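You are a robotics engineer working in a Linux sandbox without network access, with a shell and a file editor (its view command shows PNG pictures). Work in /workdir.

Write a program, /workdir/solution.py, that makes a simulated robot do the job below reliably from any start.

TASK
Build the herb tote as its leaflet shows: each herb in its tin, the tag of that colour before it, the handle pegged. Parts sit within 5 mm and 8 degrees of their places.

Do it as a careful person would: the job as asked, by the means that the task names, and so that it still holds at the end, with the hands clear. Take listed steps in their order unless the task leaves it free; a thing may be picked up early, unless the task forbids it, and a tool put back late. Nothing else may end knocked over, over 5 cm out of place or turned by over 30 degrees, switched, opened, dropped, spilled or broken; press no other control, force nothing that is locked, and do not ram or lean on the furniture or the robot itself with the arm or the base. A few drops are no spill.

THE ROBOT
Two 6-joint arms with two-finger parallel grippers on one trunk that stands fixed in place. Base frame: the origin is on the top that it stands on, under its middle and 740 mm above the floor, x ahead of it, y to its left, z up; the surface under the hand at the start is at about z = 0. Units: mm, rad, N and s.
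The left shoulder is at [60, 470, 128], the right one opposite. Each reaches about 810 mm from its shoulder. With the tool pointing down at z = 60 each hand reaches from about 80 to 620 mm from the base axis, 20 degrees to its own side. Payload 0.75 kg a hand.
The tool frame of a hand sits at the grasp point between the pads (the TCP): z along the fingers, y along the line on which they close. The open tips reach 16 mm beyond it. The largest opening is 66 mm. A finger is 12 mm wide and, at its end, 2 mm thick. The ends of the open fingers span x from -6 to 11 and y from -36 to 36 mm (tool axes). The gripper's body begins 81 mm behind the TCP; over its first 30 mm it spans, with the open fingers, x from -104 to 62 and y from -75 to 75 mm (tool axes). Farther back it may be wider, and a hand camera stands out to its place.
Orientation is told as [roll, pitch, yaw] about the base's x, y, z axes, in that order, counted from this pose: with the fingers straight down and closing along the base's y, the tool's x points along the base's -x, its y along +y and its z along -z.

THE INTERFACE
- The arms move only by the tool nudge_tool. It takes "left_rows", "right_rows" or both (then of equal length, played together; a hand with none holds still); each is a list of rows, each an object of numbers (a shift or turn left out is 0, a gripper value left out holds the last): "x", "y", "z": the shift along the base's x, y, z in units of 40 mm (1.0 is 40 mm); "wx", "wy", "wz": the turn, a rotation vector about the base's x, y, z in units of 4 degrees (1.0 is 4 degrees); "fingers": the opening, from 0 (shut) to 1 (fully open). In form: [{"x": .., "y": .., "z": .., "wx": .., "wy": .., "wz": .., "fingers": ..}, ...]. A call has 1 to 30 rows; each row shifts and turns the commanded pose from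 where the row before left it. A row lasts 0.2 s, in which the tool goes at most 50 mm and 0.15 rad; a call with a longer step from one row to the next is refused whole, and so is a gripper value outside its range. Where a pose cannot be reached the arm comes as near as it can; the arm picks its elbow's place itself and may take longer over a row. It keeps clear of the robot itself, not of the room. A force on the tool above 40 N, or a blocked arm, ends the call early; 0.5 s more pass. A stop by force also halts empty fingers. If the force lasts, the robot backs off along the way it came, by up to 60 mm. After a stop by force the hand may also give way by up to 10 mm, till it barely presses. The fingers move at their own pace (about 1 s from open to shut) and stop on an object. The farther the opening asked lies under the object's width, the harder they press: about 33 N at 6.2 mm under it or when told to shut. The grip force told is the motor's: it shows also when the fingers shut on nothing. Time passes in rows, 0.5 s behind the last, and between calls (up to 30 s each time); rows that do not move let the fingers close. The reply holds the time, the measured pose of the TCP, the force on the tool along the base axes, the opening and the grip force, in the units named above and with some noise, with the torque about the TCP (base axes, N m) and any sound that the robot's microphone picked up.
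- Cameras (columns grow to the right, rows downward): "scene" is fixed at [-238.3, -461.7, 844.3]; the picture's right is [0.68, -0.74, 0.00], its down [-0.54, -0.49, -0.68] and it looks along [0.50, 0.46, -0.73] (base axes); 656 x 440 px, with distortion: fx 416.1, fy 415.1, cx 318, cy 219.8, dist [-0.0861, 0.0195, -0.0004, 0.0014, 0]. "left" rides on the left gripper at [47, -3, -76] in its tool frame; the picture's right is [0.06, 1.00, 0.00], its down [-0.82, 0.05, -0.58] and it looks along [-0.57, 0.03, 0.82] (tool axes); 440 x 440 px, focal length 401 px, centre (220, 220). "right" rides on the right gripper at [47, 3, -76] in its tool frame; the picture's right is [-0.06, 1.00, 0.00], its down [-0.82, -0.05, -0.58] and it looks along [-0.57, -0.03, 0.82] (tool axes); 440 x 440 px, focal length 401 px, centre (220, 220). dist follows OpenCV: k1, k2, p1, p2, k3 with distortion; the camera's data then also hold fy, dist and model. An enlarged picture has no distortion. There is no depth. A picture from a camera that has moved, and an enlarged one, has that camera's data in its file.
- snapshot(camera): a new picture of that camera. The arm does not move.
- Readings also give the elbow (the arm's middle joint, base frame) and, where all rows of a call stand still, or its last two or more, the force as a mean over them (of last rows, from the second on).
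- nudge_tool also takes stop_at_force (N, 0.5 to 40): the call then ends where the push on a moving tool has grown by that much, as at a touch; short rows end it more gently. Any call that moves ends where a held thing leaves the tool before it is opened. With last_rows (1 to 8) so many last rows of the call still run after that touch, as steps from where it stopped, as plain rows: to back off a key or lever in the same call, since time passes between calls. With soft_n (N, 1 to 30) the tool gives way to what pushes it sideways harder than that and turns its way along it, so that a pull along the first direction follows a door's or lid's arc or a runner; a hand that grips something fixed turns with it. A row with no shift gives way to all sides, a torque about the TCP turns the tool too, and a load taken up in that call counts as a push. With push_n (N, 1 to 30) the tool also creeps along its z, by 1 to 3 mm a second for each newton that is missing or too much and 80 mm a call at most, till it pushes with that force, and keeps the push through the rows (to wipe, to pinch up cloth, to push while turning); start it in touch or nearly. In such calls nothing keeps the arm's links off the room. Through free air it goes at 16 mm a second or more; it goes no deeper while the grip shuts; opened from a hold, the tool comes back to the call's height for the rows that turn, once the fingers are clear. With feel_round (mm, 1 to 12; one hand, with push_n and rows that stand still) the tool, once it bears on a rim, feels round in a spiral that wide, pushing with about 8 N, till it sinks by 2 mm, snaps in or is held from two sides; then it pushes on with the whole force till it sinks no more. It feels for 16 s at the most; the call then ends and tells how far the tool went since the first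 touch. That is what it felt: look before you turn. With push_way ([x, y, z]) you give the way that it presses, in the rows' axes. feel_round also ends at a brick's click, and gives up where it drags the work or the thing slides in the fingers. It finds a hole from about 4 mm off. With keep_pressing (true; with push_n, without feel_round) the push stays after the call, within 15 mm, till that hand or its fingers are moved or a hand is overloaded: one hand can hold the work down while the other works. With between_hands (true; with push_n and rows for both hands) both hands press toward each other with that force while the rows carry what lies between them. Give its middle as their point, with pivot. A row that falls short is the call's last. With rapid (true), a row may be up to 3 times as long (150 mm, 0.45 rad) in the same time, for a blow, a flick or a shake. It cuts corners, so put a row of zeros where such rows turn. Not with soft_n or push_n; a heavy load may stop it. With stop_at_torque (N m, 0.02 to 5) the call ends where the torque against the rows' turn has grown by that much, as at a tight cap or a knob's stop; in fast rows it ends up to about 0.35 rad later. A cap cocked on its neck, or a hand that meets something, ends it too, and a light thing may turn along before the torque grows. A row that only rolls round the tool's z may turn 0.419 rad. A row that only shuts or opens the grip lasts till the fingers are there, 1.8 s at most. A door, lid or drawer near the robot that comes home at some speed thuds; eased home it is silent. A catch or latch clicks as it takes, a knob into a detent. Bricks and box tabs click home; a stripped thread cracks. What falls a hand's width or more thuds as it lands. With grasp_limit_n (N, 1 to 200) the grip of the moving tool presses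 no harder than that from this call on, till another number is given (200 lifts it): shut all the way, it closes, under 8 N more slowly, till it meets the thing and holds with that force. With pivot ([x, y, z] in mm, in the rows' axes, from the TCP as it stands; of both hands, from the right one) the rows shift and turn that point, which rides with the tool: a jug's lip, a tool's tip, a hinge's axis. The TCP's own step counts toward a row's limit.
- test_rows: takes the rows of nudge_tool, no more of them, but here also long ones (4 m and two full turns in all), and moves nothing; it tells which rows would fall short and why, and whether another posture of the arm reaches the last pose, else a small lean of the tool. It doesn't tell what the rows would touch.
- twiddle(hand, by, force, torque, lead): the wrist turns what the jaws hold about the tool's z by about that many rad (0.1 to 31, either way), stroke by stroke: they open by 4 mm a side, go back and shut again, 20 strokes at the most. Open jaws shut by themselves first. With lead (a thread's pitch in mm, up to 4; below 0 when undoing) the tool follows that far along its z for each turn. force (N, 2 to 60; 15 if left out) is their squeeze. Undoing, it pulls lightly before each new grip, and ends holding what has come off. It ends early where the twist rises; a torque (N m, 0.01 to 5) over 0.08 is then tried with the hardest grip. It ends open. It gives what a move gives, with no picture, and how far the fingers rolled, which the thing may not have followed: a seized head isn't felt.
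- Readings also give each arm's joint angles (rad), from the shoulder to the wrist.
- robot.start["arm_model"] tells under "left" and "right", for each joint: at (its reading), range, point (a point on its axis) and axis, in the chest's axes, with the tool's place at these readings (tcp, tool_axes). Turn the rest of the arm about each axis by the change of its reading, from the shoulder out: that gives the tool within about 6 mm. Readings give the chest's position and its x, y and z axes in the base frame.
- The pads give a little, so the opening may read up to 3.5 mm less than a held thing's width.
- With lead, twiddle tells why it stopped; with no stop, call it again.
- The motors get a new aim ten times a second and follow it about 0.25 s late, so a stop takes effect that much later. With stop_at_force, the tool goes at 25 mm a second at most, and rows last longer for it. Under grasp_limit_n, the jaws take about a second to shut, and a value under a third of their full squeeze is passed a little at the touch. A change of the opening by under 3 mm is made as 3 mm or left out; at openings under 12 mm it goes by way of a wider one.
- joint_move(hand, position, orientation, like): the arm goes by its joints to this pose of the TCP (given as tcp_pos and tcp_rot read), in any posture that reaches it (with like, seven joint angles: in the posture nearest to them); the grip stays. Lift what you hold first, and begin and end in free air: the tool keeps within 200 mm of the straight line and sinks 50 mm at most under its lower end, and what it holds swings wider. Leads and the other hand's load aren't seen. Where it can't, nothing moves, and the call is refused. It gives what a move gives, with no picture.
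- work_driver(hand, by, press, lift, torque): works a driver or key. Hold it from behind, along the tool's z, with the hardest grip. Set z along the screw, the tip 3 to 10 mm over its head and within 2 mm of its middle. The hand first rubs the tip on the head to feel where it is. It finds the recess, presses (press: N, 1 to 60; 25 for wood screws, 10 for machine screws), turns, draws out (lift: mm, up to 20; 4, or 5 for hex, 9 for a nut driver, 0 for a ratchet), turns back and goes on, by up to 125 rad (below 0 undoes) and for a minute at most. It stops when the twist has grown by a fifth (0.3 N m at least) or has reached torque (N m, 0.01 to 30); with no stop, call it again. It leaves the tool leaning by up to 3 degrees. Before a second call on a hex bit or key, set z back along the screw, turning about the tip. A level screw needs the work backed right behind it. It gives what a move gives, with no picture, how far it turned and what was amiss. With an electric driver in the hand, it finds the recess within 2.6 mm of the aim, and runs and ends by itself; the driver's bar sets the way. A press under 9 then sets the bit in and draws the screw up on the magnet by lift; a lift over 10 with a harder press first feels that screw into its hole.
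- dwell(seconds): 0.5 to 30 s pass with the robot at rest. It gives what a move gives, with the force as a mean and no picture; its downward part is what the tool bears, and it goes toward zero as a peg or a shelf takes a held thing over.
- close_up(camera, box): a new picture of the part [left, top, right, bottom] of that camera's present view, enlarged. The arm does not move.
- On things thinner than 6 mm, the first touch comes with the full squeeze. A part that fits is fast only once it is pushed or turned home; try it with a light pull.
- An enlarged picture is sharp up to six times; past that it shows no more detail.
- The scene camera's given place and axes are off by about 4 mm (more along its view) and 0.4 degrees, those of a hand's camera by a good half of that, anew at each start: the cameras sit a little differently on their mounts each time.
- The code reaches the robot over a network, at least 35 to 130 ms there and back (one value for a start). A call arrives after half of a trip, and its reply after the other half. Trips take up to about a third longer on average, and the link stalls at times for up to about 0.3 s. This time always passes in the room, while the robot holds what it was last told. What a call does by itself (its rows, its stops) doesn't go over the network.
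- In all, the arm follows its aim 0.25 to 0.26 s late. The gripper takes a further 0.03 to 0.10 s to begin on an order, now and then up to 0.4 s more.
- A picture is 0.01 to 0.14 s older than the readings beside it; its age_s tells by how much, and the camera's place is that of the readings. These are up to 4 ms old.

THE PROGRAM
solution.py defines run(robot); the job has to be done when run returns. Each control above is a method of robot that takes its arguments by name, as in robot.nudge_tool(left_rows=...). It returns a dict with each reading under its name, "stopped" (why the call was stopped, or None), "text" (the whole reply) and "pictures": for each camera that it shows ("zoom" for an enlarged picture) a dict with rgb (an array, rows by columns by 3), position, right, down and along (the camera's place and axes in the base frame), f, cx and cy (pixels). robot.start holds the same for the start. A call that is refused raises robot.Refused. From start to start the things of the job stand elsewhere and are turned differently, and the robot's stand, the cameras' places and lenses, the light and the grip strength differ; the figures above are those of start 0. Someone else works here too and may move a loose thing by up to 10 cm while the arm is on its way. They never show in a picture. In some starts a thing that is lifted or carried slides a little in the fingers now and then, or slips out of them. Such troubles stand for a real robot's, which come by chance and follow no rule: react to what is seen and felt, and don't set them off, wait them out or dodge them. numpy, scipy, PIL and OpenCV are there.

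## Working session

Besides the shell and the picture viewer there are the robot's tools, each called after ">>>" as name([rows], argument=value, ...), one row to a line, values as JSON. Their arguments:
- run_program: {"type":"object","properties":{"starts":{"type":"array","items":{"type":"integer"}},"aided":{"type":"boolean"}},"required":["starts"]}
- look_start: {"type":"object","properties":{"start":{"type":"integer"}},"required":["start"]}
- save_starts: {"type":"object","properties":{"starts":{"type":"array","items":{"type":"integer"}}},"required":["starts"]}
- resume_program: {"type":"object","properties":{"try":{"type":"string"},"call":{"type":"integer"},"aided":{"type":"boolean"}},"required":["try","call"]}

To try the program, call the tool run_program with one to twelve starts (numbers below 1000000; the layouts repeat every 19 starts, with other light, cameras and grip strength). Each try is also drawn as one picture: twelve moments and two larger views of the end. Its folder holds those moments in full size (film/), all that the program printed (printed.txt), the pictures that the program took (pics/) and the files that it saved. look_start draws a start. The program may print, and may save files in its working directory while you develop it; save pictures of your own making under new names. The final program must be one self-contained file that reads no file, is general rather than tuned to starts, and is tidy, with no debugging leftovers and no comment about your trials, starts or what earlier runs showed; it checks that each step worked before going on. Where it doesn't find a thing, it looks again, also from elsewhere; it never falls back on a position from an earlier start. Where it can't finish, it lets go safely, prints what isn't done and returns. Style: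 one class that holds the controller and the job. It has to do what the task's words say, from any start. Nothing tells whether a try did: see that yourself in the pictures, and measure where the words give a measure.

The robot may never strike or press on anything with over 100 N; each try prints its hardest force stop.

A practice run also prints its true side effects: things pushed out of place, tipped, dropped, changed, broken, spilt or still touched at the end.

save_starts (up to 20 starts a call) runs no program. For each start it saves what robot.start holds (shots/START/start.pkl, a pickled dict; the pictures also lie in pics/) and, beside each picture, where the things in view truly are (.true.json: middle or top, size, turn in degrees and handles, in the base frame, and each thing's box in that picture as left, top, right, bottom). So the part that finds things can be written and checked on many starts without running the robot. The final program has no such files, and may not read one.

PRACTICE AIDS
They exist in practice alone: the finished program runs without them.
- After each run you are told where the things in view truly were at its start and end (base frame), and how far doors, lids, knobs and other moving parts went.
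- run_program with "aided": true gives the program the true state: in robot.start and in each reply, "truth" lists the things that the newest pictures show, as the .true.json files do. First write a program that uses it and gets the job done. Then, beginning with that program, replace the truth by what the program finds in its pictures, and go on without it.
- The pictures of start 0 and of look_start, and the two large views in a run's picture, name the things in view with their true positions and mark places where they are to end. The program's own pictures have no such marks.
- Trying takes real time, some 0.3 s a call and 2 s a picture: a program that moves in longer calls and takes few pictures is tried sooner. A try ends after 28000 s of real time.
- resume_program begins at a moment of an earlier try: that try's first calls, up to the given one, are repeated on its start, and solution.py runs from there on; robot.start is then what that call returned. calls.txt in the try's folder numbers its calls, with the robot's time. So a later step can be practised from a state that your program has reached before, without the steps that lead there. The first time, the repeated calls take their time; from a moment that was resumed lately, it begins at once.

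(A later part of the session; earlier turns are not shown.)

```bash
cd /workdir; cat src/25_world.py src/50_plan.py
```

```text
    # ---------------------------------------------------------------- the world as solids

    def arm_solids(self, hand, q=None, opening=None):
        frames = self.links(hand, self.joints(hand) if q is None else q)
        return ([(hand, frames[link], solid) for link, solid in ARM_SOLIDS if link < 5]
                + hand_solids(frames[5], self.width[hand] if opening is None else opening))

    @staticmethod
    def fixed_solids():
        return ([("robot", np.eye(4), solid) for solid in TRUNK]
                + [("robot", pose(SHOULDER[hand] * [1, 1, 0]), solid) for hand in HANDS for solid in FOOT])

    def part_solids(self, without=()):
        return [(name, self.where(name), solid) for name, part in self.parts.items()
                if name not in without for solid in part.shape.solids]

    def where(self, name):
        for hand, hold in self.held.items():
            if hold.name == name:
                return self.tool(hand) @ hold.grip
        return self.parts[name].pose

    def obstacles(self, hand, without=(), other_arm=True):
        """All that this arm has to keep clear of, apart from what it holds."""
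        without = list(without) + ([self.held[hand].name] if hand in self.held else [])
        placed = [("room", np.eye(4), solid) for solid in [TABLE] + self.room]
        placed += [("robot", np.eye(4), solid) for solid in KEEP_OUT]
        placed += [(name, frame, solid) for name, frame in self.fallen.items() for solid in SHAPES[kind_of(name)].solids]
        return gather(self.part_solids(without) + self.fixed_solids() + placed
                      + (self.arm_solids(OTHER[hand]) if other_arm else []))

    def load(self, hand):
        hold = self.held.get(hand)
        return apply(hold.grip, self.parts[hold.name].shape.dots) if hold else None

    def clearance(self, hand, q, world, balls, enough=25.0):
        """The least gap of the arm, at each set of joint angles, to the world and to itself."""
        frames = self.links(hand, np.atleast_2d(q))
        near = apply(frames[5], balls[:, :3])
        arm = [(apply(frames[link], part[:, :3]), part[:, 3] + 4) for link, part in ARM_BALLS[2:] if link < 5]
        points = np.concatenate([near] + [at for at, _ in arm], 1)
        gap = gaps(world, points, np.concatenate([balls[:, 3]] + [radius for _, radius in arm]), enough)
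        for link, length, radius in ((1, 300, 42), (2, 235, 30)):
            local = apply(inverse(frames[link]), near)
            local[..., 2] -= np.clip(local[..., 2], 0, length)
            gap = np.minimum(gap, 3 * ((np.linalg.norm(local, axis=-1) - balls[:, 3]).min(1) - radius + 4))
        return gap

    def route(self, hand, goal, world, balls):
        """Joint waypoints to a goal through free air, or None. Trees grow from both ends, ever closer to things."""
        reach = SWING + 0.6 * max(0.0, np.linalg.norm(balls[:, :3], axis=1).max() - 150)
        ends = np.array([self.joints(hand), goal])
        at_ends, margin, lane = self.clearance(hand, ends, world, balls), 18.0, 0.0

        def free_share(a, b):
            """How much of each straight way between two postures is free."""
            a, b = np.broadcast_arrays(a, b)
            counts, done = np.ceil(np.abs(b - a) @ reach / 18 + 1e-6), np.zeros(len(a))
            rows = np.arange(len(a))
            while len(rows):
                shares = np.minimum((done[rows, None] + np.arange(1, 7)) / counts[rows, None], 1)
                q = (a[rows, None] + shares[..., None] * (b - a)[rows, None]).reshape(-1, 6)
                beyond = np.maximum(np.abs(q[:, None] - ends) @ reach - lane, 0)
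                needed = np.minimum(margin, (at_ends - 1 + 0.08 * beyond).min(1))
                steps = (self.clearance(hand, q, world, balls, margin + 1) > needed).reshape(-1, 6).cumprod(1).sum(1)
                done[rows] += steps
                rows = rows[(steps == 6) & (done[rows] < counts[rows])]
            return np.minimum(done / counts, 1)

        def grow(tree, targets):
            """Extends a tree toward targets. Gives the new nodes' numbers and how far each got."""
            near = np.linalg.norm((tree.nodes - targets[:, None]) * reach, axis=-1).argmin(1)
            shares = free_share(tree.nodes[near], targets)[:, None]
            tree.nodes = np.vstack([tree.nodes, tree.nodes[near] + shares * (targets - tree.nodes[near])])
            tree.parents += list(near)
            return np.arange(-len(targets), 0) + len(tree.nodes), shares[:, 0]

        def branch(tree, node):
            return [tree.nodes[node]] + (branch(tree, tree.parents[node]) if node else [])

        def shortened(path):
            path, kept = np.vstack([np.linspace(a, b, 3)[:2] for a, b in zip(path, path[1:])] + [path[-1]]), [0]
            while kept[-1] < len(path) - 1:
                whole = np.flatnonzero(free_share(path[kept[-1]], path[kept[-1] + 1:]) == 1)
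                kept.append(kept[-1] + 1 + whole.max(initial=0))
            return path[kept]

        trees = [Record(nodes=end[None], parents=[0]) for end in ends]
        if free_share(ends[:1], ends[1:]) == 1:
            return ends[1:]
        for turn in range(90):
            tree, other = trees[turn % 2], trees[1 - turn % 2]
            margin, lane = np.clip(21 - turn / 3, 8, 18), np.clip(6 * turn - 20, 0, 70)
            q = tree.nodes[self.random.integers(len(tree.nodes), size=30)]
            shifted = pose(self.random.normal(size=(15, 3)) * 45 + 35 * Z) @ self.tool(hand, q[:15]) @ pose(-15 * Z)
            shifted[:2] = pose(50 * Z) @ self.tool(hand, q[0]), self.tool(hand, q[1]) @ pose(-50 * Z)
            q = np.vstack([self.solve(hand, shifted), q[15:] + self.random.normal(size=(15, 6)) * 45 / np.maximum(reach, 130)])
            q = self.random.permutation(q[self.leeway(hand, q) > 0.03])[:16]
            fresh, shares = grow(tree, q)
            fresh = fresh[np.argsort(-shares)[:8]]
            met, shares = grow(other, tree.nodes[fresh])
            if (shares == 1).any():
                path = branch(tree, fresh[shares.argmax()])[::-1] + branch(other, met[shares.argmax()])[1:]
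                return shortened(shortened(path[::2 * (turn % 2) - 1])[::-1])[1:]
        return None

    def travel(self, hand, goal):
        """Goes to a set of joint angles through free air, slower where it is tight. Tells whether it got there.

        A load is given room to sag in the fingers.
        """
        load = self.load(hand)
        load = np.vstack([load, load[::2] - SAGGING * self.tool(hand)[2, :3]]) if hand in self.held else None
        world, balls = self.obstacles(hand), hand_balls(self.width[hand], load)
        path = self.route(hand, goal, world, balls)
        if path is None:
            return False
        path = np.vstack([np.linspace(a, b, int(np.abs(b - a) @ SWING / 30) + 2)[1:]
                          for a, b in zip([self.joints(hand), *path], path)])
        gap = np.pad(self.clearance(hand, path, world, balls), 2, "edge")
        return self.follow(hand, path, np.clip(1.7 * np.min([gap[k:k + len(path)] for k in range(5)], 0), 14, 40))

    # ---------------------------------------------------------------- planning

    def seat(self, name):
        """The pose in which a part belongs, as its base stands now."""
        place = PLACES[name]
        frames = [self.where(base) @ pose(place.feature) for base in place.base]
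        if len(frames) == 2:
            along, middle = unit(frames[1][:3, 3] - frames[0][:3, 3]), (frames[0][:3, 3] + frames[1][:3, 3]) / 2
            across, foot = unit(np.cross(Z, along)), np.mean([self.where(base)[:3, 3] for base in place.base], 0)
            upright = middle - np.cross(across, Z) * (np.cross(across, Z) @ (middle - foot))
            frames = [pose(upright, np.c_[along, across, np.cross(along, across)])]
        return frames[0] @ pose(place.at)

    def goal(self, name):
        """The poses in which a part may end, and the ways there as moves of those poses."""
        place, seat = PLACES[name], self.seat(name)
        ways = [Record(moves=seat @ way.moves @ inverse(seat), cost=way.cost) for way in place.ways]
        return Record(seats=seat @ place.turns, costs=np.zeros(len(place.turns)), ways=ways)

    def parking(self, name, near, count=14):
        """A goal on free patches of the table, where a part lies as it does now or else as it is apt to."""
        model, world = self.parts[name].shape, self.obstacles("left", [name], other_arm=False)
        rests = [spin(turn) for turn, lift, _ in model.rests[:1 if name in TINS + HERBS else None] if not lift]
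        turns = [self.where(name)[:3, :3]] * (not self.holder_of(name) and name not in BOARDS) + rests
        turns = np.resize(turns if self.bold else turns[0], (2500, 3, 3))
        frames = pose(np.c_[self.random.uniform(*PARKING, (2500, 2)), np.zeros(2500)], about(Z, np.arange(2500)) @ turns)
        frames = frames @ pose(-model.middle)
        frames[:, 2, 3] -= apply(frames, model.corners)[..., 2].min(1)
        dots, world.planes[world.high[:, 2] <= 0, :, 3] = apply(frames, model.dots[::len(model.dots) // 60 + 1]), 1e6
        room = gaps(world, dots, 0, 60.0) - 999 * ((dots[..., :2] < PARKING[0]) | (dots[..., :2] > PARKING[1])).any((1, 2))
        best = np.argsort(0.04 * np.linalg.norm(dots.mean(1) - near, axis=1) - room)[:count * (1 + self.bold)]
        best = best[room[best] > 6]
        require(len(best), "there is no room to set it down")
        return Record(seats=frames[best], costs=np.zeros(len(best)),
                      ways=[Record(moves=pose(np.outer((50, 20, drop), Z)), cost=2 * drop) for drop in (0, 4)])

    def stopover(self, name):
        """A goal on the table, each seat at the cost for one hand alone to take a part from there to its place."""
        goal, grasps, costs = self.parking(name, self.seat(name)[:3, 3], 200), grasps_of(kind_of(name)), []
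        seats = self.random.permutation(goal.seats)[:40]
        for hand in HANDS:
            ends = self.placings(hand, name, grasps, self.goal(name))[0] - grasps.cost
            rows = np.argsort(ends + 2 * self.random.random(len(ends)))[:100]
            costs.append([min(self.pickings(hand, name, chosen_rows(grasps, rows), seat)[0] + ends[rows]) for seat in seats])
        best = np.argsort(np.min(costs, 0))[:16]
        return Record(seats=seats[best], costs=STOPOVER + np.min(costs, 0)[best], ways=goal.ways)

    def strain(self, hand, q):
        """How awkward postures are: stretched, folded, straight at the wrist or near a limit."""
        leeway = self.leeway(hand, q)
        excess = np.stack([1.0 - q[..., 2], q[..., 2] - 2.3, 0.7 - q[..., 4], 0.6 - 2 * leeway]) / 0.3
        return np.where(leeway > 0.07, (np.maximum(excess, 0) ** 2).sum(0), np.inf)

    def effort(self, hand, world, stops, widths):
        """What it costs to pass through stops, each given as tool poses and the fingers' play about the part.

        It costs more where the hand has failed before at a pose like the first stop.
        """
        postures = [self.solve(hand, tools) for tools, _ in stops]
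        cost, least = np.max([self.strain(hand, q) for q in postures], 0), np.full(len(widths), 14.0)
        for setback in self.setbacks[hand]:
            cost += SETBACK * np.exp(-(((stops[0][0] - setback) / (0.7, 0.7, 0.7, 30)) ** 2).sum((1, 2)))
        for q, (_, play) in zip(postures, stops):
            for width in np.unique(widths):
                rows = np.flatnonzero(np.isfinite(cost) & (widths == width) & (least > 1))
                if len(rows):
                    balls = hand_balls(min(width + play, FULL_OPENING))
                    least[rows] = np.minimum(least[rows], self.clearance(hand, q[rows], world, balls, 14))
        return np.where(least > 1, cost + 32 / np.maximum(least, 1) ** 2, np.inf)

    def workspace(self, hand, name):
        """What a hand has to keep clear of at close quarters with a part. A bold one may graze all but the robot."""
        world = self.obstacles(hand, [name], other_arm=False)
        world.planes[np.isin(world.owners, [herb for herb in HERBS if herb in self.built]), :, 3] += LEAVES_GIVE
        world.planes[~np.isin(world.owners, "robot"), :, 3] += GRAZE * self.bold
        return world

    def pickings(self, hand, name, grasps, frame):
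        """For each grasp: the cost of picking the part up that way from a pose, the fingers' play and their skew."""
        world, costs = self.workspace(hand, name), []
        sunk = np.clip(-apply(frame, self.parts[name].shape.corners)[:, 2].min(), 0, 4)
        world.planes[world.high[:, 2] <= 0, :, 3] += sunk
        manners = [(play, 0) for play in PLAYS] + [(PLAYS[1], skew) for skew in (-SKEW, SKEW) if name == "handle"]
        for play, skew in manners:
            tools = skewed(frame, skew) @ grasps.tool
            stops = [(tools @ pose(-back * Z), play) for back in (0, 18, STANDOFF + grasps.depth[0])]
            stops.append((pose(LIFT * Z) @ tools, 0))
            costs.append(self.effort(hand, world, stops, grasps.span) + 128 / play ** 2 + 30 * abs(skew))
        return np.min(costs, 0) + grasps.cost, *np.array(manners)[np.argmin(costs, 0)].T

    def placings(self, hand, name, grasps, goal):
        """For each grasp: the cost of setting the part in its place, with the numbers of the best way and seat."""
        world, count = self.workspace(hand, name), len(grasps.tool)
        tools, widths = (goal.seats[:, None] @ grasps.tool).reshape(-1, 4, 4), np.tile(grasps.span, len(goal.seats))
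        keys = (tools.reshape(-1, 16) @ np.cos(np.arange(16)) + widths).round(8)
        _, first, back = np.unique(keys, return_index=True, return_inverse=True)
        costs = []
        for way in goal.ways:
            stops = [(way.moves[-1] @ tools[first] @ pose(-away * Z), RELEASE)
                     for away in (0, 18, RETREAT + grasps.depth[0])]
            stops += [(move @ tools[first], 0) for move in way.moves[:-1]]
            costs.append(self.effort(hand, world, stops, widths[first])[back] + way.cost + np.repeat(goal.costs, count))
        costs = np.reshape(costs, (-1, count))
        extra = grasps.cost + LONG_LEVER * (np.abs(grasps.tool[:, 0, 3]) > 95)
        return costs.min(0) + extra, np.divmod(costs.argmin(0), len(goal.seats))

    def crowding(self, grasp, others):
        """What it costs a second hand to take each of some grasps while the first holds, and then leaves, the part."""
        poses = [(grasp.tool @ pose(-back * Z), grasp.span + RELEASE) for back in (0, 20, RETREAT)] + [(grasp.tool, grasp.width)]
        world, least = gather([entry for each in poses for entry in hand_solids(*each)]), np.full(len(others.tool), 14.0)
        dots = np.vstack([apply(tool, hand_balls(opening)[:2 * len(FINGER_DOTS), :3]) for tool, opening in poses])
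        wide = others.span + PLAYS[0]
        for back, openings in [(0, others.width)] + [(back, wide) for back in (0, 12, 30, STANDOFF)]:
            tools, rows = others.tool @ pose(-back * Z), np.flatnonzero(least > 2.5)
            least[rows] = np.minimum(least[rows], hand_gaps(world, tools[rows], openings[rows], 14))
            for opening in np.unique(openings[least > 2.5]) if back == 0 else ():
                rows = np.flatnonzero((least > 2.5) & (openings == opening))
                fingers = gather(hand_solids(np.eye(4), opening)[-2 * len(FINGER):])
                least[rows] = np.minimum(least[rows], gaps(fingers, apply(inverse(tools[rows]), dots), 0, 14))
        return np.where(least > 2.5, 70 / np.maximum(least, 1) ** 2, np.inf)

    def meeting(self, name, giver, given, taken):
        """The cost and the part's pose of the best handover between two grasps, high over the table."""
        taker, count, model = OTHER[giver], 1500, self.parts[name].shape
        turns = Rotation.random(count, random_state=2).as_matrix()
        if len(model.outline) and model.size[0] > 30:
            turns = spin(self.random.normal(size=(count, 3)) * (0.25, 0.25, 0)) @ about(Z, np.arange(count))
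        middle = (given.tool[:3, 3] + taken.tool[:3, 3]) / 2
        frames = pose(self.random.uniform((200, -110, 270), (420, 110, 430), (count, 3)), turns) @ pose(-middle)
        stops = [(hand, frames @ grasp.tool @ pose(-back * Z)) for hand, grasp in ((giver, given), (taker, taken))
                 for back in (0, STANDOFF + grasp.depth)]
        postures = [self.solve(hand, tools) for hand, tools in stops]
        cost = sum(self.strain(hand, q) for (hand, _), q in zip(stops, postures)) / 2
        cost += 6 * np.linalg.norm(((model.middle - middle) @ turns.transpose(0, 2, 1))[:, :2], axis=1) / 100
        world = self.obstacles(giver, [name], other_arm=False)
        for k in np.argsort(cost)[:25]:
            if not np.isfinite(cost[k]):
                break
            load = apply(inverse(given.tool), model.dots)
            links = gather(self.arm_solids(giver, postures[0][k])[:7] + self.arm_solids(giver, postures[1][k])[:7])
            taking = np.array([postures[2][k], postures[3][k]])
            if min(self.clearance(giver, postures[0][k], world, hand_balls(given.width, load)).min(),
                   self.clearance(giver, postures[1][k], world, hand_balls(FULL_OPENING)).min(),
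                   self.clearance(taker, taking, world, hand_balls(FULL_OPENING)).min(),
                   self.clearance(taker, taking, links, hand_balls(FULL_OPENING)).min()) > 20:
                return cost[k], frames[k]
        return np.inf, None

    def best_few(self, costs, count):
        """The cheapest rows, with chance deciding between much alike ones."""
        rows = np.argsort(costs + 0.7 * self.random.random(len(costs)))[:count]
        return rows[np.isfinite(costs[rows])]

    def plan(self, name, goal):
        """The cheapest chain of (hand, grasp) that takes a part from where it is to its goal, or one of infinite cost."""
        grasps, holder = grasps_of(kind_of(name)), self.holder_of(name)
        ends = {hand: self.placings(hand, name, grasps, goal)[0] for hand in HANDS}
        chains = []
        for hand in [holder] if holder else HANDS:
            if holder:
                firsts, costs = self.present_grasp(hand), np.zeros(1)
                last = self.placings(hand, name, firsts, goal)[0]
            else:
                firsts, last = Record(**vars(grasps)), ends[hand] - grasps.cost
                costs, firsts.play, firsts.skew = self.pickings(hand, name, grasps, self.where(name))
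            k = np.argmin(costs + last)
            chains.append(Record(cost=costs[k] + last[k], steps=[(hand, chosen_rows(firsts, k))], done=True))
            chains += [Record(cost=costs[k], steps=[(hand, chosen_rows(firsts, k))], done=False)
                       for k in self.best_few(costs, 8)]
        best = min((chain for chain in chains if chain.done), key=lambda chain: chain.cost)
        chains = [chain for chain in chains if not chain.done]
        for _ in range(2):
            finished, onward = [], []
            for chain in sorted(chains, key=lambda chain: chain.cost)[:24]:
                taker = OTHER[chain.steps[-1][0]]
                if chain.cost + HANDOVER + min(ends[hand].min() for hand in HANDS) >= best.cost:
                    break
                rows = np.r_[self.best_few(ends[taker], 90), self.best_few(0.15 * grasps.cost, 70)]
                crowding = chain.cost + HANDOVER + self.crowding(chain.steps[-1][1], chosen_rows(grasps, rows))
                for group, costs in ((finished, crowding + ends[taker][rows]), (onward, crowding + grasps.cost[rows])):
                    group += [Record(cost=costs[k], steps=chain.steps + [(taker, chosen_rows(grasps, rows[k]))])
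                              for k in self.best_few(costs, 4)]
            for chain in sorted(finished, key=lambda chain: chain.cost)[:20]:
                chain.meetings = []
                for (giver, given), (_, taken) in zip(chain.steps, chain.steps[1:]):
                    cost, frame = self.meeting(name, giver, given, taken) if chain.cost < best.cost else (0, None)
                    chain.cost, chain.meetings = chain.cost + cost, chain.meetings + [frame]
                best = chain if chain.cost < best.cost else best
            chains = onward
        best.goal = goal
        return best

    def next_leg(self, name):
        """The best chain toward a part's place: all the way, or to a stopover on the table."""
        for self.bold in (False, True):
            chain = self.plan(name, self.goal(name))
            chain.final = True
            if not self.holder_of(name) and chain.cost > STOPOVER + 6:
                detour = self.plan(name, self.stopover(name))
                chain, detour.final = min(chain, detour, key=lambda each: each.cost), False
            if chain.cost < 30:
                break
        return chain

    def pair_up(self, names):
        """Lets two like parts trade their places in the tote if that makes them easier to put in."""
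        costs = []
        for _ in range(2):
            costs.append(sum(min(self.plan(name, self.goal(name)).cost, 30) for name in names))
            self.parts.update(zip(names, [self.parts[name] for name in names[::-1]]))
        if costs[1] < costs[0]:
            self.parts.update(zip(names, [self.parts[name] for name in names[::-1]]))

    def holder_of(self, name):
        return next((hand for hand, hold in self.held.items() if hold.name == name), None)

    def present_grasp(self, hand):
        hold = self.held[hand]
        return Record(tool=inverse(hold.grip)[None], cost=np.zeros(1),
                      **{key: np.array([getattr(hold.grasp, key)]) for key in ("width", "span", "depth")})
```

```bash
cd /workdir; cat dev/harness.py dev/scripts/b.py dev/build.py dev/ed.py; cat dev/k1.py dev/k2.py dev/k3.py
```

```text
# ==================================================================== development harness
import os, pickle, time, traceback
np.set_printoptions(precision=1, suppress=True, linewidth=250)
START = int(os.getcwd().split('start')[-1].split('_')[0]) if 'start' in os.getcwd() else -1


def fmt(v):
    if isinstance(v, (float, np.floating)): return f'{v:.2f}'
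    if isinstance(v, np.ndarray): return str(v[:3, 3]) if v.shape == (4, 4) else str(v) if v.size <= 6 else f'<{v.shape}>'
    if isinstance(v, Record): return ''
    if isinstance(v, (list, tuple)): return ','.join(v) if v and all(isinstance(x, str) for x in v) else f'#{len(v)}'
    return str(v)


class Dev(ToteBuilder):
    calls, depth, shots, truth, pictures, patience = 0, 0, 0, None, True, 8

    def say(s, *a):
        with open('log.txt', 'a') as f: print(f'{s.calls:4d} {time.process_time():4.0f} ' + ' ' * s.depth, *a, file=f)

    def call(s, name, **k):
        r = s.dropping(k)
        if r: return r
        r = super().call(name, **k); s.calls += 1; s.reply = r
        for t in r.get('truth') or (): vars(s).setdefault('seen_true', []).append(t)
        if r.get('truth'): s.truth = r['truth']
        for h in HANDS if 'left_joint angles' in r else ():
            d = np.delete(r[h + '_joint angles'], 2) - s.read[h]
            if getattr(s, 'signs', None) is None: s.signs = {}
            if np.abs(np.abs(np.delete(r[h + '_joint angles'], 2))[[0, 3, 5]] - np.abs(s.read[h])[[0, 3, 5]]).max() > 0.05: s.say('JOINTS', h, r[h + '_joint angles'], s.read[h].round(3).tolist())
        odd = [l for l in r['text'].split('\n') if l.strip() and not l.startswith(('left_', 'right_', 'chest', 'time', 'stops so far')) and 'joints allow' not in l]
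        if name != 'close_up' and (r.get('stopped') or odd): s.say('!!', name, r.get('stopped'), ' | '.join(odd)[:300])
        return r

    drop_in = None

    def dropping(s, k):
        """Dev only: opens the fingers a little at a chosen row, to practise the recovery."""
        for h in s.held:
            rows = k.get(h + '_rows')
            if rows and 'x' in rows[0] and s.drop_in is not None and len(s.held) == 1:
                if s.drop_in < len(rows):
                    rows = rows[:s.drop_in + 3]; rows[s.drop_in]['fingers'] = min(1.0, (s.width[h] + 7) / 66); s.drop_in = None
                    s.say('DROP', s.held[h].name, s.middle(s.held[h].name))
                    s.call('nudge_tool', **{h + '_rows': rows + [{}, {}]})
                    return dict(s.call('nudge_tool', **{h + '_rows': [{'fingers': 0.0}, {}]}), stopped='dropped')
                s.drop_in -= len(rows)

    def slim(s, views): return [Record(**{k: (cv2.imencode('.jpg', v, [1, 97, cv2.IMWRITE_JPEG_SAMPLING_FACTOR, cv2.IMWRITE_JPEG_SAMPLING_FACTOR_444])[1] if k == 'rgb' else v) for k, v in vars(w).items() if k in ('camera', 'rgb', 'focal', 'size', 'centre', 'given', 'told', 'width', 'tool', 'pose')}) for w in views]

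    def store(s, label, *more):
        os.makedirs('dumps', exist_ok=True)
        state = {k: v for k, v in vars(s).items() if k not in ('robot', 'reply', 'lens', 'parts', 'mishaps')}
        state['parts'] = {n: Record(pose=p.pose) for n, p in s.parts.items()}
        pickle.dump((state, *more), open(f'dumps/{label}.pkl', 'wb'))

    def keep(s, label):
        pickle.dump({k: v for k, v in vars(s).items() if k not in ('robot', 'reply', 'mishaps')}, open(f'ck_{label.replace(" ", "_")}.pkl', 'wb')); s.say('CHECKPOINT', label, s.calls)

    @classmethod
    def load_from(cls, robot, path):
        s = object.__new__(cls); vars(s).update(pickle.load(open(path, 'rb'))); s.robot = robot; s.depth = s.trouble_count = 0; s.bold = False; vars(s).setdefault("fallen", {}); vars(s).setdefault("setbacks", {h: [] for h in HANDS}); s.mishaps = (RuntimeError, ValueError, LookupError, robot.Refused)
        for n, p in s.parts.items(): p.shape = SHAPES[kind_of(n)]
        return s

    def fit(s, bodies, views, worlds=None):
        before = [b.pose for b in bodies]
        r = super().fit(bodies, views, worlds)
        if worlds is None and hasattr(s, 'stocked') and not hasattr(views[0], 'refit'):
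            for v in r.views if r else (): v.refit = True
            s.shots += 1
            s.say(f'fit#{s.shots}', ''.join(v.camera[0] for v in views), ' '.join(
                f'[{b.name} s{b.support:.2f} n{b.seen} d{step_between(p @ pose(b.model.middle), b.pose @ pose(b.model.middle)) * np.repeat([1, 57.3], 3)}]' for b, p in zip(bodies, before)))
            if r and s.pictures:
                ims = []
                for k, v in enumerate(r.views):
                    sc = 440 / v.rgb.shape[0]; im = cv2.resize(v.rgb[..., ::-1], None, fx=sc, fy=sc); m = r.marks.view == k
                    pts = np.zeros((0, 3)); 
                    for p, a in zip((s.project(v, r.marks.points[m]) + .5) * sc, r.agreement[m]): cv2.circle(im, (int(p[0]), int(p[1])), 1, (0, 255, 0) if a > .3 else (0, 0, 255), -1)
                    ims.append(im)
                os.makedirs('dbg', exist_ok=True); cv2.imwrite(f'dbg/{s.shots:03d}.jpg', np.hstack(ims), [1, 85])
        return r

    dump = ()

    def measure(s, names, views):
        if names[0] in s.dump:
            os.makedirs('dumps', exist_ok=True)
            state = {k: v for k, v in vars(s).items() if k not in ('robot', 'reply', 'lens', 'parts', 'mishaps')}
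            state['parts'] = {n: Record(pose=p.pose) for n, p in s.parts.items()}
            slim = [Record(**{k: (cv2.imencode('.png', v)[1] if k == 'rgb' else v) for k, v in vars(w).items() if k in ('camera', 'rgb', 'focal', 'size', 'centre', 'given', 'told', 'width', 'tool', 'pose')}) for w in views]
            pickle.dump((state, names, slim), open(f'dumps/{s.shots + 1:03d}.pkl', 'wb'))
        return super().measure(names, views)

    def find(s, name, views, centre=None, radius=0, anyhow=False):
        if anyhow and (name not in TAGS or radius != 20) or name == 'peg 2' and not hasattr(s, 'stocked'):
            s.store(f'find{s.calls}_{name.replace(" ", "_")}', name, s.slim(views), centre)
        r = super().find(name, views, centre, radius, anyhow)
        s.say('find', name, r, *([s.middle(name), 'up', s.where(name)[2, :3]] if r else [])); return r

    def lose(s, name): s.say('LOST', name, s.middle(name)); super().lose(name)

    def set_fingers(s, hand, opening, squeeze=200):
        c = s.calls; super().set_fingers(hand, opening, squeeze)
        if s.calls > c and opening < 66: s.say('fingers', hand, round(float(opening), 1), '->', s.width[hand], s.reply[hand + '_finger_force'])

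    def advance(s, hand, goal, way):
        r = super().advance(hand, goal, way)
        s.say(f'advance short {r:.1f} err', step_between(goal, s.tool(hand)) * np.repeat([1, 57.3], 3), 'F', np.array(s.reply.get(hand + '_contact_force', 0)), 'w', s.width[hand]); return r

    def peck(s, hand, tool, spots, back, within):
        super().peck(hand, tool, spots, back, within)
        s.say('peck', *(apply(s.tool(hand), spots) - apply(tool, spots)), 'F', np.array(s.reply[hand + '_contact_force']))

    def attempt(s, action, name):
        def watched(name):
            try: action(name)
            except (ValueError, LookupError, s.robot.Refused): s.say('BUG', traceback.format_exc()); print('BUG'); raise
        ok = super().attempt(watched, name)
        if not ok:
            s.say('TROUBLE', name, s.troubles[name]); s.trouble_count = getattr(s, 'trouble_count', 0) + 1
            if s.trouble_count < 7: print(s.calls, name, s.troubles[name])
            if s.trouble_count >= s.patience: raise SystemError('patience')
        elif action == s.install: s.keep(name)
        return ok

    def colour_shares(s, name, views):
        r = super().colour_shares(name, views); s.say('shares', name, r if r is None else f'{r[0]:.2f} {r.max():.2f} {r.mean():.2f}'); return r

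    def plan(s, name, goal):
        c = super().plan(name, goal)
        s.say('plan', name, f'give {int(s.bold)}', (round(float(c.cost), 1), [f"{h} w{g.width:.0f} k{getattr(g, 'skew', 0)} at{apply(g.tool, np.array([2.5, 0, 11])).round()} z{g.tool[:3, 2]}" for h, g in c.steps])); return c

    def travel(s, hand, q):
        ok = super().travel(hand, q)
        if not ok: s.say('travel failed', hand, np.round(q, 2).tolist(), 'clear', s.clearance(hand, np.array([s.joints(hand), q]), s.obstacles(hand), hand_balls(s.width[hand], s.load(hand))))
        return ok


def traced(name, short=False):
    def method(s, *a, **k):
        if not short: s.say('>', name, *map(fmt, a))
        s.depth += 1
        try: r = getattr(super(Dev, s), name)(*a, **k)
        finally: s.depth -= 1
        if short: s.say(name, *map(fmt, a[:1]), '=', fmt(r) if not isinstance(r, tuple) else ' '.join(map(fmt, r)))
        elif r is not None and not isinstance(r, Record): s.say('<', name, fmt(r))
        return r
    setattr(Dev, name, method)


for name_ in ('locate', 'pick', 'hand_over', 'put', 'insert', 'thread', 'let_go', 'is_home', 'set_down', 'even_out', 'shuffle', 'pair_up', 'stopover'): traced(name_)
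for name_ in ('settle', 'misfit', 'line_up'): traced(name_, True)


def begin(robot, args):
    if args and args[0].endswith('.pkl'): return Dev.load_from(robot, '/workdir/runs/' + args[0])
    s = Dev(robot); s.take_stock(); s.stocked = True; s.keep('stock'); return s


def attempt(s, f, *a):
    try: f(*a); return True
    except RuntimeError as e: s.say('TROUBLE', e); print(*a, e)
    except Exception: s.say(traceback.format_exc()); print(traceback.format_exc()[-500:])


def run(robot):
    args = ARGS
    try:
        s = begin(robot, args)
        for names in STEPS:
            if not s.do_step(names) or names[0] in args: break
        else: s.say('FINAL'); s.do_step([name for name in TAGS + PEGS if not s.stays(name)])
        for hand in HANDS: s.rest(hand)
        print('left:', [n for n in PLACES if n not in s.built][:3], s.calls)
    except SystemError: print('gave up', s.calls)
    except Exception: print(traceback.format_exc()[-500:])
import glob,sys
src=''.join(open(f).read() for f in sorted(glob.glob('/workdir/src/*.py')))
open('/workdir/dev/tote.py','w').write(src)
if len(sys.argv)>1:
    extra='' if sys.argv[1]=='final' else open('/workdir/dev/harness.py').read()+open(f'/workdir/dev/scripts/{sys.argv[1]}.py').read().replace('ARGS',repr(sys.argv[2:]))
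    open('/workdir/solution.py','w').write(src+extra)
def sub(p,a,b):
    p='/workdir/'+p; t=open(p).read(); assert t.count(a)==1,(p,t.count(a),a); open(p,'w').write(t.replace(a,b))
def method(p,name,new):
    """replace a whole method (or top-level def) by new text"""
    import re
    p='/workdir/'+p; t=open(p).read(); m=re.search(r'^( *)def '+name+r'\(',t,re.M); assert m,(p,name)
    ind=m.group(1); e=re.search(r'\n\n+'+ind+r'(def |@|# ---)|\n\n+\S',t[m.start():]); end=m.start()+e.start()+1 if e else len(t)
    open(p,'w').write(t[:m.start()]+new.lstrip('\n')+t[end:])
from fd import *
np.set_printoptions(precision=2)
def state(run,ck='stock'):
    s=object.__new__(ToteBuilder); vars(s).update(U(open(f'/workdir/runs/{run}/ck_{ck}.pkl','rb')).load())
    for n,p in s.parts.items(): p.shape=SHAPES[kind_of(n)]
    return s
if __name__=='__main__':
  s=state('033_start84')
  from_pics(s,'033_start84',[(1103,'right')])
  for dz in (0,-10,-15,-20,-30,-45):
    t=pose(dz*Z)@s.tool('right'); q=s.solve('right',t); fr=s.links('right',q)
    for who in ('trunk','foot'):
      w=gather([e for e in s.fixed_solids() if e[0]==who])
      print(who,dz,t[:3,3],t[:3,2],q.round(2),'wrist',fr[3][:3,3],[ (link,float(gaps(w,apply(fr[link],b[:,:3])[None],b[:,3],99)[0].round())) for link,b in ARM_BALLS if link>1])
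  print(s.tool('right')); print(apply(s.tool('right'),np.array([[-112,0,-112.],[0,75,-80],[0,-75,-80]])))
from k1 import *
np.set_printoptions(precision=1)
R=[]
for d in sorted(glob.glob('/workdir/runs/03[23]_*')):
    run=d.split('/')[-1]; s=state(run)
    line=f"{run} shift {s.shift['left']} {s.shift['right']} missing {[n for n in PLACES if n not in s.parts]}"
    if os.path.exists(d+'/ck_peg_2.pkl'):
        s=state(run,'peg_2')
        a=[apply(inverse(s.seat(t))@s.where(t),SHAPES[t].middle)-SHAPES[t].middle for t in TAGS]
        b=[apply(inverse(s.where('floor'))@s.where(t),SHAPES[t].middle)-x*X for t,x in zip(TAGS,TIN_X)]
        r=[np.degrees(spin_of((inverse(s.seat(t))@s.where(t))[:3,:3])) for t in TAGS]
        R+=list(np.c_[a,b,r]); line+=' x '+str(np.array(a)[:,0])
    print(line)
R=np.array(R); print(R.mean(0),R.std(0),R.min(0),R.max(0),sep='\n')
from g1 import *
rows=[]
for f,at in (('033_start84/dumps/find201_white_tag',[197.8,398.8,16.3]),('033_start84/dumps/find2494_white_tag',[197.8,398.8,16.3]),('033_start80/dumps/'+[x[:-4] for x in sorted(os.listdir('/workdir/runs/033_start80/dumps')) if 'white' in x][0],None)):
    s,name,views,centre=load2(f'/workdir/runs/{f}.pkl')
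    if at is None:
        from k1 import state
        import re
        l=[l for l in open('/workdir/runs/033_start80/log.txt') if 'find white tag' in l]; print(l)
        at=[float(x) for x in re.search(r'\[(.*?)\]',[x for x in l if 'True' in x][0]).group(1).split()]
    at=np.array(at); ims=[]
    for v in views:
        c=s.project(v,at)
        if not ((c>0)&(c<v.size)).all(): continue
        r=70*v.focal/apply(inverse(v.pose),at)[2]; k=70/r; M=np.array([[k,0,70-k*c[0]],[0,k,70-k*c[1]]])
        im=cv2.warpAffine(v.rgb[...,::-1],M,(140,140)); m=cv2.warpAffine(s.shows(v,['white'])*255,M,(140,140))
        if hidden(s.blockers(v,[name]),v.pose[:3,3],at[None],-1.5)[0]: cv2.putText(im,'hid',(3,12),0,0.4,(0,255,255),1)
        ims.append(np.vstack([im,np.dstack([m]*3)]))
    rows.append(np.hstack((ims+[ims[0]*0]*14)[:14])); print(f,len(views),len(ims))
    W=[s.blockers(v,[name]) for v in views]
    print([(round(float(c),2),apply(fr,SHAPES[name].middle)[:2].round().tolist()) for c,fr in s.sightings(SHAPES[name],SHAPES[name].rests[0],views,W,(TABLE_LOW,TABLE_HIGH))])
    print('local',[(round(float(c),2),apply(fr,SHAPES[name].middle)[:2].round().tolist()) for c,fr in s.sightings(SHAPES[name],SHAPES[name].rests[0],views,W,(at[:2]-30,at[:2]+30))])
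    b=s.search(name,views,(at[:2]-30,at[:2]+30)); print(b and (b.support,b.merit,b.seen,b.cover,apply(b.pose,b.model.middle)))
cv2.imwrite('/workdir/view/a.png',np.vstack(rows))
```

```bash
cd /workdir; grep -n "TROUBLE\|LOST" runs/033_start88/log.txt | head; grep -n -i "blue tag" runs/033_start88/printed.txt | head
```

```text
111: 275   48   LOST board 2 [461.2 396.2 159.1]
113: 276   48  TROUBLE board 2 it slipped out of the fingers
121: 297   50   LOST blue tag [430.4 481.4  13.3]
127: 374   69  TROUBLE board 2 it was not found
178: 476   83  TROUBLE blue tin it has moved
571:1319  153  TROUBLE blue tag it was not found
580:1407  163  TROUBLE blue tag it was not found
775:1937  197  TROUBLE blue tag it was not found
783:2027  206  TROUBLE blue tag it was not found
791:2122  215  TROUBLE blue tag it was not found
4:1319 blue tag it was not found
5:1407 blue tag it was not found
6:1937 blue tag it was not found
```

```bash
cd /workdir; sed -n 85,135p runs/033_start88/log.txt | cut -c1-260; cat runs/033_start88/printed.txt | cut -c1-300 | head -20
```

```text
 233   46    fit#14 slr [board 1 s0.58 n245 d[-2.6 -1.1 -1.4 -0.2 -0.6 -0.3]] [floor s0.76 n235 d[-0.2 -0.6 -0.1  0.   0.   0. ]]
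 236   46    advance short 1.5 err [-0.6 -0.1  1.5 -0.3 -0.2  0. ] F [0.7 1.3 4.8] w 11.1
 239   47    fit#15 slr [board 1 s0.60 n253 d[-0.3  0.  -0.2 -0.   0.1 -0.1]] [floor s0.77 n229 d[-0.5 -0.4 -0.2  0.  -0.   0. ]]
 239   47   < insert True
 239   47   > let_go left
 241   47    fingers left 28.0 -> 28.1 0.0
 242   47  > is_home board 1
 251   47   fit#16 slrll [board 1 s0.59 n750 d[-0.1 -0.2 -0.4 -0.1 -0.2  0. ]] [floor s0.72 n560 d[-0.3 -1.1 -0.2 -0.  -0.1 -0.1]]
 251   47   misfit board 1 = 0.56 0.00
 251   47  < is_home True
 251   47  CHECKPOINT board 1 251
 251   47  > locate board 2
 255   48   fit#17 sl [board 2 s0.55 n384 d[-0.8 -0.7 -1.3 -0.1 -0.1  0.2]]
 255   48  misfit board 2 = 524.35 0.57
 255   48  plan board 2 give 0 (1.9, ['left w42 k0.0 at[  2.   0. 200.] z[ 0.8  0.  -0.6]'])
 255   48  > pick board 2 left 
 256   48   fingers left 58.0 -> 58.0 0.0
 262   48   settle left = 1.20
 263   48   fit#18 l [board 2 s0.43 n62 d[-0.2  0.   1.  -0.  -0.1 -0. ]]
 265   48   settle left = 1.25
 266   48   fit#19 l [board 2 s0.71 n60 d[ 0.  -1.1  3.6  0.2 -0.  -0. ]]
 270   48   settle left = 1.49
 273   48   advance short 0.6 err [ 0.2  0.   0.9  0.3 -0.1  0.1] F [0.  1.  2.5] w 58.0
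 273   48   settle left = 0.87
 274   48   fingers left 0.0 -> 41.4 31.4
 275   48   !! nudge_tool stopped in row 7 (left hand): the held thing left the tool; the commanded pose is now the measured one stopped in row 7 (left hand): the held thing left the tool; the commanded pose is now the measured one
 275   48   LOST board 2 [461.2 396.2 159.1]
 276   48   fingers left 42.0 -> 41.6 0.0
 276   48  TROUBLE board 2 it slipped out of the fingers
 276   48  > locate board 2
 285   48   !! nudge_tool None heard: thud
 297   49   fit#20 sllllll [stand s0.34 n1022 d[-0.6  0.6  0.1 -0.4 -0.3 -0.3]]
 297   49   fit#21 sllllll [rail s0.65 n1785 d[ 0.5 -0.2  1.6 -0.1 -0.5 -0. ]]
 297   49   fit#22 sllllll [blue tag s0.35 n678 d[-0.4  0.7 -0.4 -0.5 -0.1  0. ]]
 297   50   fit#23 sllllll [blue tag s0.36 n674 d[-0.   0.1 -0.1 -0.1 -0.  -0.1]]
 297   50   shares blue tag 0.37 0.37 0.27
 297   50   LOST blue tag [430.4 481.4  13.3]
 297   50   fit#24 sllllll [yellow tag s0.80 n578 d[ 0.9 -0.3  1.1 -0.9  1.1  0.2]]
 297   50   fit#25 sllllll [white tag s0.55 n728 d[ 0.7  0.2 -0.7  0.3 -0.3 -0.1]]
 297   50   fit#26 sllllll [peg 2 s0.70 n290 d[-0.3 -0.1  2.4  0.  -0.8 -0. ]]
 297   55   find board 2 False
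 374   69   find board 2 False
 374   69  TROUBLE board 2 it was not found
 374   69  > locate board 2
 394   70   fit#27 sllllll [stand s0.15 n977 d[-2.8  0.2 -1.4  0.2 -0.1  0. ]]
 394   70   fit#28 sllllll [stand s0.15 n977 d[-0.3  0.  -0.2  0.  -0.  -0. ]]
 394   70   fit#29 sllllll [rail s0.57 n1701 d[ 0.1  0.2  0.2  0.1 -0.1  0. ]]
 394   71   fit#30 sllllll [yellow tag s0.75 n586 d[ 0.1  0.2  0.1  0.1 -0.5 -0.2]]
 394   71   fit#31 sllllll [white tag s0.67 n853 d[ 1.   0.3 -1.1 -0.5  0.2 -0.1]]
 394   71   fit#32 sllllll [peg 2 s0.70 n291 d[-0.3  0.5  0.7 -0.4 -0.3 -0. ]]
 394   77   find board 2 True [437.8 526.2 117.7] up [-0. -0.  1.]
276 board 2 it slipped out of the fingers
374 board 2 it was not found
476 blue tin it has moved
1319 blue tag it was not found
1407 blue tag it was not found
1937 blue tag it was not found
gave up 2122
```

```bash
cd /workdir/dev; python3 build.py; export OMP_NUM_THREADS=1; python3 k2.py 2>&1 | tail -4; grep -h -i "tag" ../runs/033_start8[0-3]/printed.txt | head -20 | cut -c1-400; ls ../runs/033_start80
```

```text
[  0.2  -0.3   1.3   1.1 -42.1  89.8   1.1  -0.1  -0. ]
[1.7 0.6 1.2 5.5 1.3 1.2 1.4 0.5 0.4]
[ -4.   -2.    0.2  -4.  -44.7  88.3  -1.5  -4.6  -0.6]
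[  3.9   0.8  11.7  25.4 -39.7  98.9   3.6   0.3   1.6]
2246 blue tag it did not come to rest in its place
2258 blue tag it did not come to rest in its place
calls.txt
ck_basil.pkl
ck_blue_tag.pkl
ck_blue_tin.pkl
ck_board_1.pkl
ck_board_2.pkl
ck_chives.pkl
ck_handle.pkl
ck_holder.pkl
ck_parsley.pkl
ck_peg_1.pkl
ck_peg_2.pkl
ck_pink_tag.pkl
ck_pink_tin.pkl
ck_sage.pkl
ck_slat_1.pkl
ck_slat_2.pkl
ck_stock.pkl
ck_white_tag.pkl
ck_white_tin.pkl
ck_yellow_tag.pkl
ck_yellow_tin.pkl
dbg
dumps
film
film.png
log.txt
pics
printed.txt
solution.py
```

```bash
cd /workdir; awk '/> put blue tag/,/CHECKPOINT blue tag/' runs/033_start80/log.txt | cut -c1-250 | head -50
```

```text
1155  153  > put blue tag right
1165  154    fit#125 srll [blue tag s0.71 n386 d[ 0.  -0.3  0.2  1.1  0.4 -0.6]] [slat 2 s0.72 n227 d[ 0.4 -0.  -0.5 -0.  -0.   0. ]] [floor s0.69 n155 d[ 0.4  0.2 -0.7 -0.   0.   0. ]]
1165  154   line_up blue tag = 1.51
1165  154   > insert blue tag right  0.40
1166  154    settle right = 0.67
1172  155     fit#126 slrl [blue tag s0.68 n375 d[ 0.4  0.7  1.   0.3 -0.2 -0.1]] [slat 2 s0.75 n296 d[-0.  -0.6 -0.6  0.   0.  -0.1]] [floor s0.66 n277 d[ 0.1 -0.3 -0.7 -0.   0.  -0. ]]
1172  155    line_up blue tag = 1.30
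1175  155    settle right = 0.28
1176  155    peck [ 0.6 -0.3 -5.4] F [1.7 1.7 4.4]
1176  155    advance short -0.5 err [-0.1 -0.1 -0.5  0.2 -0.2 -0. ] F [1.7 1.7 4.4] w 2.9
1179  155    fit#127 slr [blue tag s0.71 n242 d[ 0.8 -0.  -1.   0.2 -0.3  0.1]] [slat 2 s0.64 n209 d[ 0.4  0.9  0.4 -0.   0.5 -0.1]] [floor s0.69 n224 d[ 0.6 -0.1  0.6 -0.   0.   0.1]]
1188  155    settle right = 0.36
1189  155    peck [ 0.4 -0.4 -6.8] F [-1.6 -4.9  0.1]
1189  155    advance short -1.6 err [ 0.2  0.4 -1.6 -0.8  0.2  0.8] F [-1.6 -4.9  0.1] w 2.9
1192  156    fit#128 slr [blue tag s0.71 n220 d[ 0.1 -0.1 -0.  -0.2 -0.   0.1]] [slat 2 s0.74 n197 d[-0.1  0.1  0.5  0.  -0.1  0.2]] [floor s0.69 n234 d[ 0.   0.1  0.  -0.   0.  -0.1]]
1194  156    advance short 1.6 err [-0.1  0.4  1.6  0.5 -0.1  0.3] F [-1.  -3.7  5.8] w 2.9
1197  156    fit#129 slr [blue tag s0.74 n202 d[ 0.3  0.1  0.3  0.1 -0.3 -0.2]] [slat 2 s0.74 n191 d[-0.3  0.2 -0.   0.1 -0.1  0.2]] [floor s0.70 n267 d[-0.  -0.2  0.3 -0.   0.  -0. ]]
1197  156   < insert True
1197  156   > let_go right
1199  156    fingers right 9.0 -> 9.9 0.0
1200  156  > is_home blue tag
1206  157   fit#130 slrl [blue tag s0.73 n349 d[-0.9 -0.1  0.8  0.3 -3.7 -0.3]] [slat 2 s0.75 n323 d[-0.4 -0.  -0.1 -0.  -0.2 -0. ]] [floor s0.68 n367 d[-0.4  0.1 -0.2 -0.   0.   0. ]]
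1206  157   misfit blue tag = 1.04 0.06
1206  157  < is_home True
1206  157  CHECKPOINT blue tag 1206
```

```bash
cd /workdir; cat runs/028_*/log.txt runs/032_*/log.txt runs/033_*/log.txt | grep TROUBLE | sed 's/.*TROUBLE //' | sed -E 's/^(blue|pink|yellow|white) //; s/ [12] / /' | sort | uniq -c | sort -rn
```

```text
     16 tag it was not found
      8 tag it did not come to rest in its place
      5 tag the fingers missed it
      5 tag the fingers met something
      5 handle its place was lost from sight
      3 slat it would not go in
      3 slat it was lost from sight
      3 slat it did not come to rest in its place
      3 handle it did not come to rest in its place
      3 board it was lost from sight
      2 tag its place was lost from sight
      2 peg it would not go in
      2 handle the fingers missed it
      2 handle it was not found
      2 handle it was lost from sight
      2 basil it sat badly in the fingers
      1 tin it has moved
      1 tag it would not go in
      1 sage it was lost from sight
      1 sage it sat badly in the fingers
      1 holder its place was lost from sight
      1 holder it has moved
      1 handle no free way was found
      1 handle it would not go in
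      1 handle it has moved
      1 chives it slipped out of the fingers
      1 board it was not found
      1 board it slipped out of the fingers
      1 board it did not come to rest in its place
```

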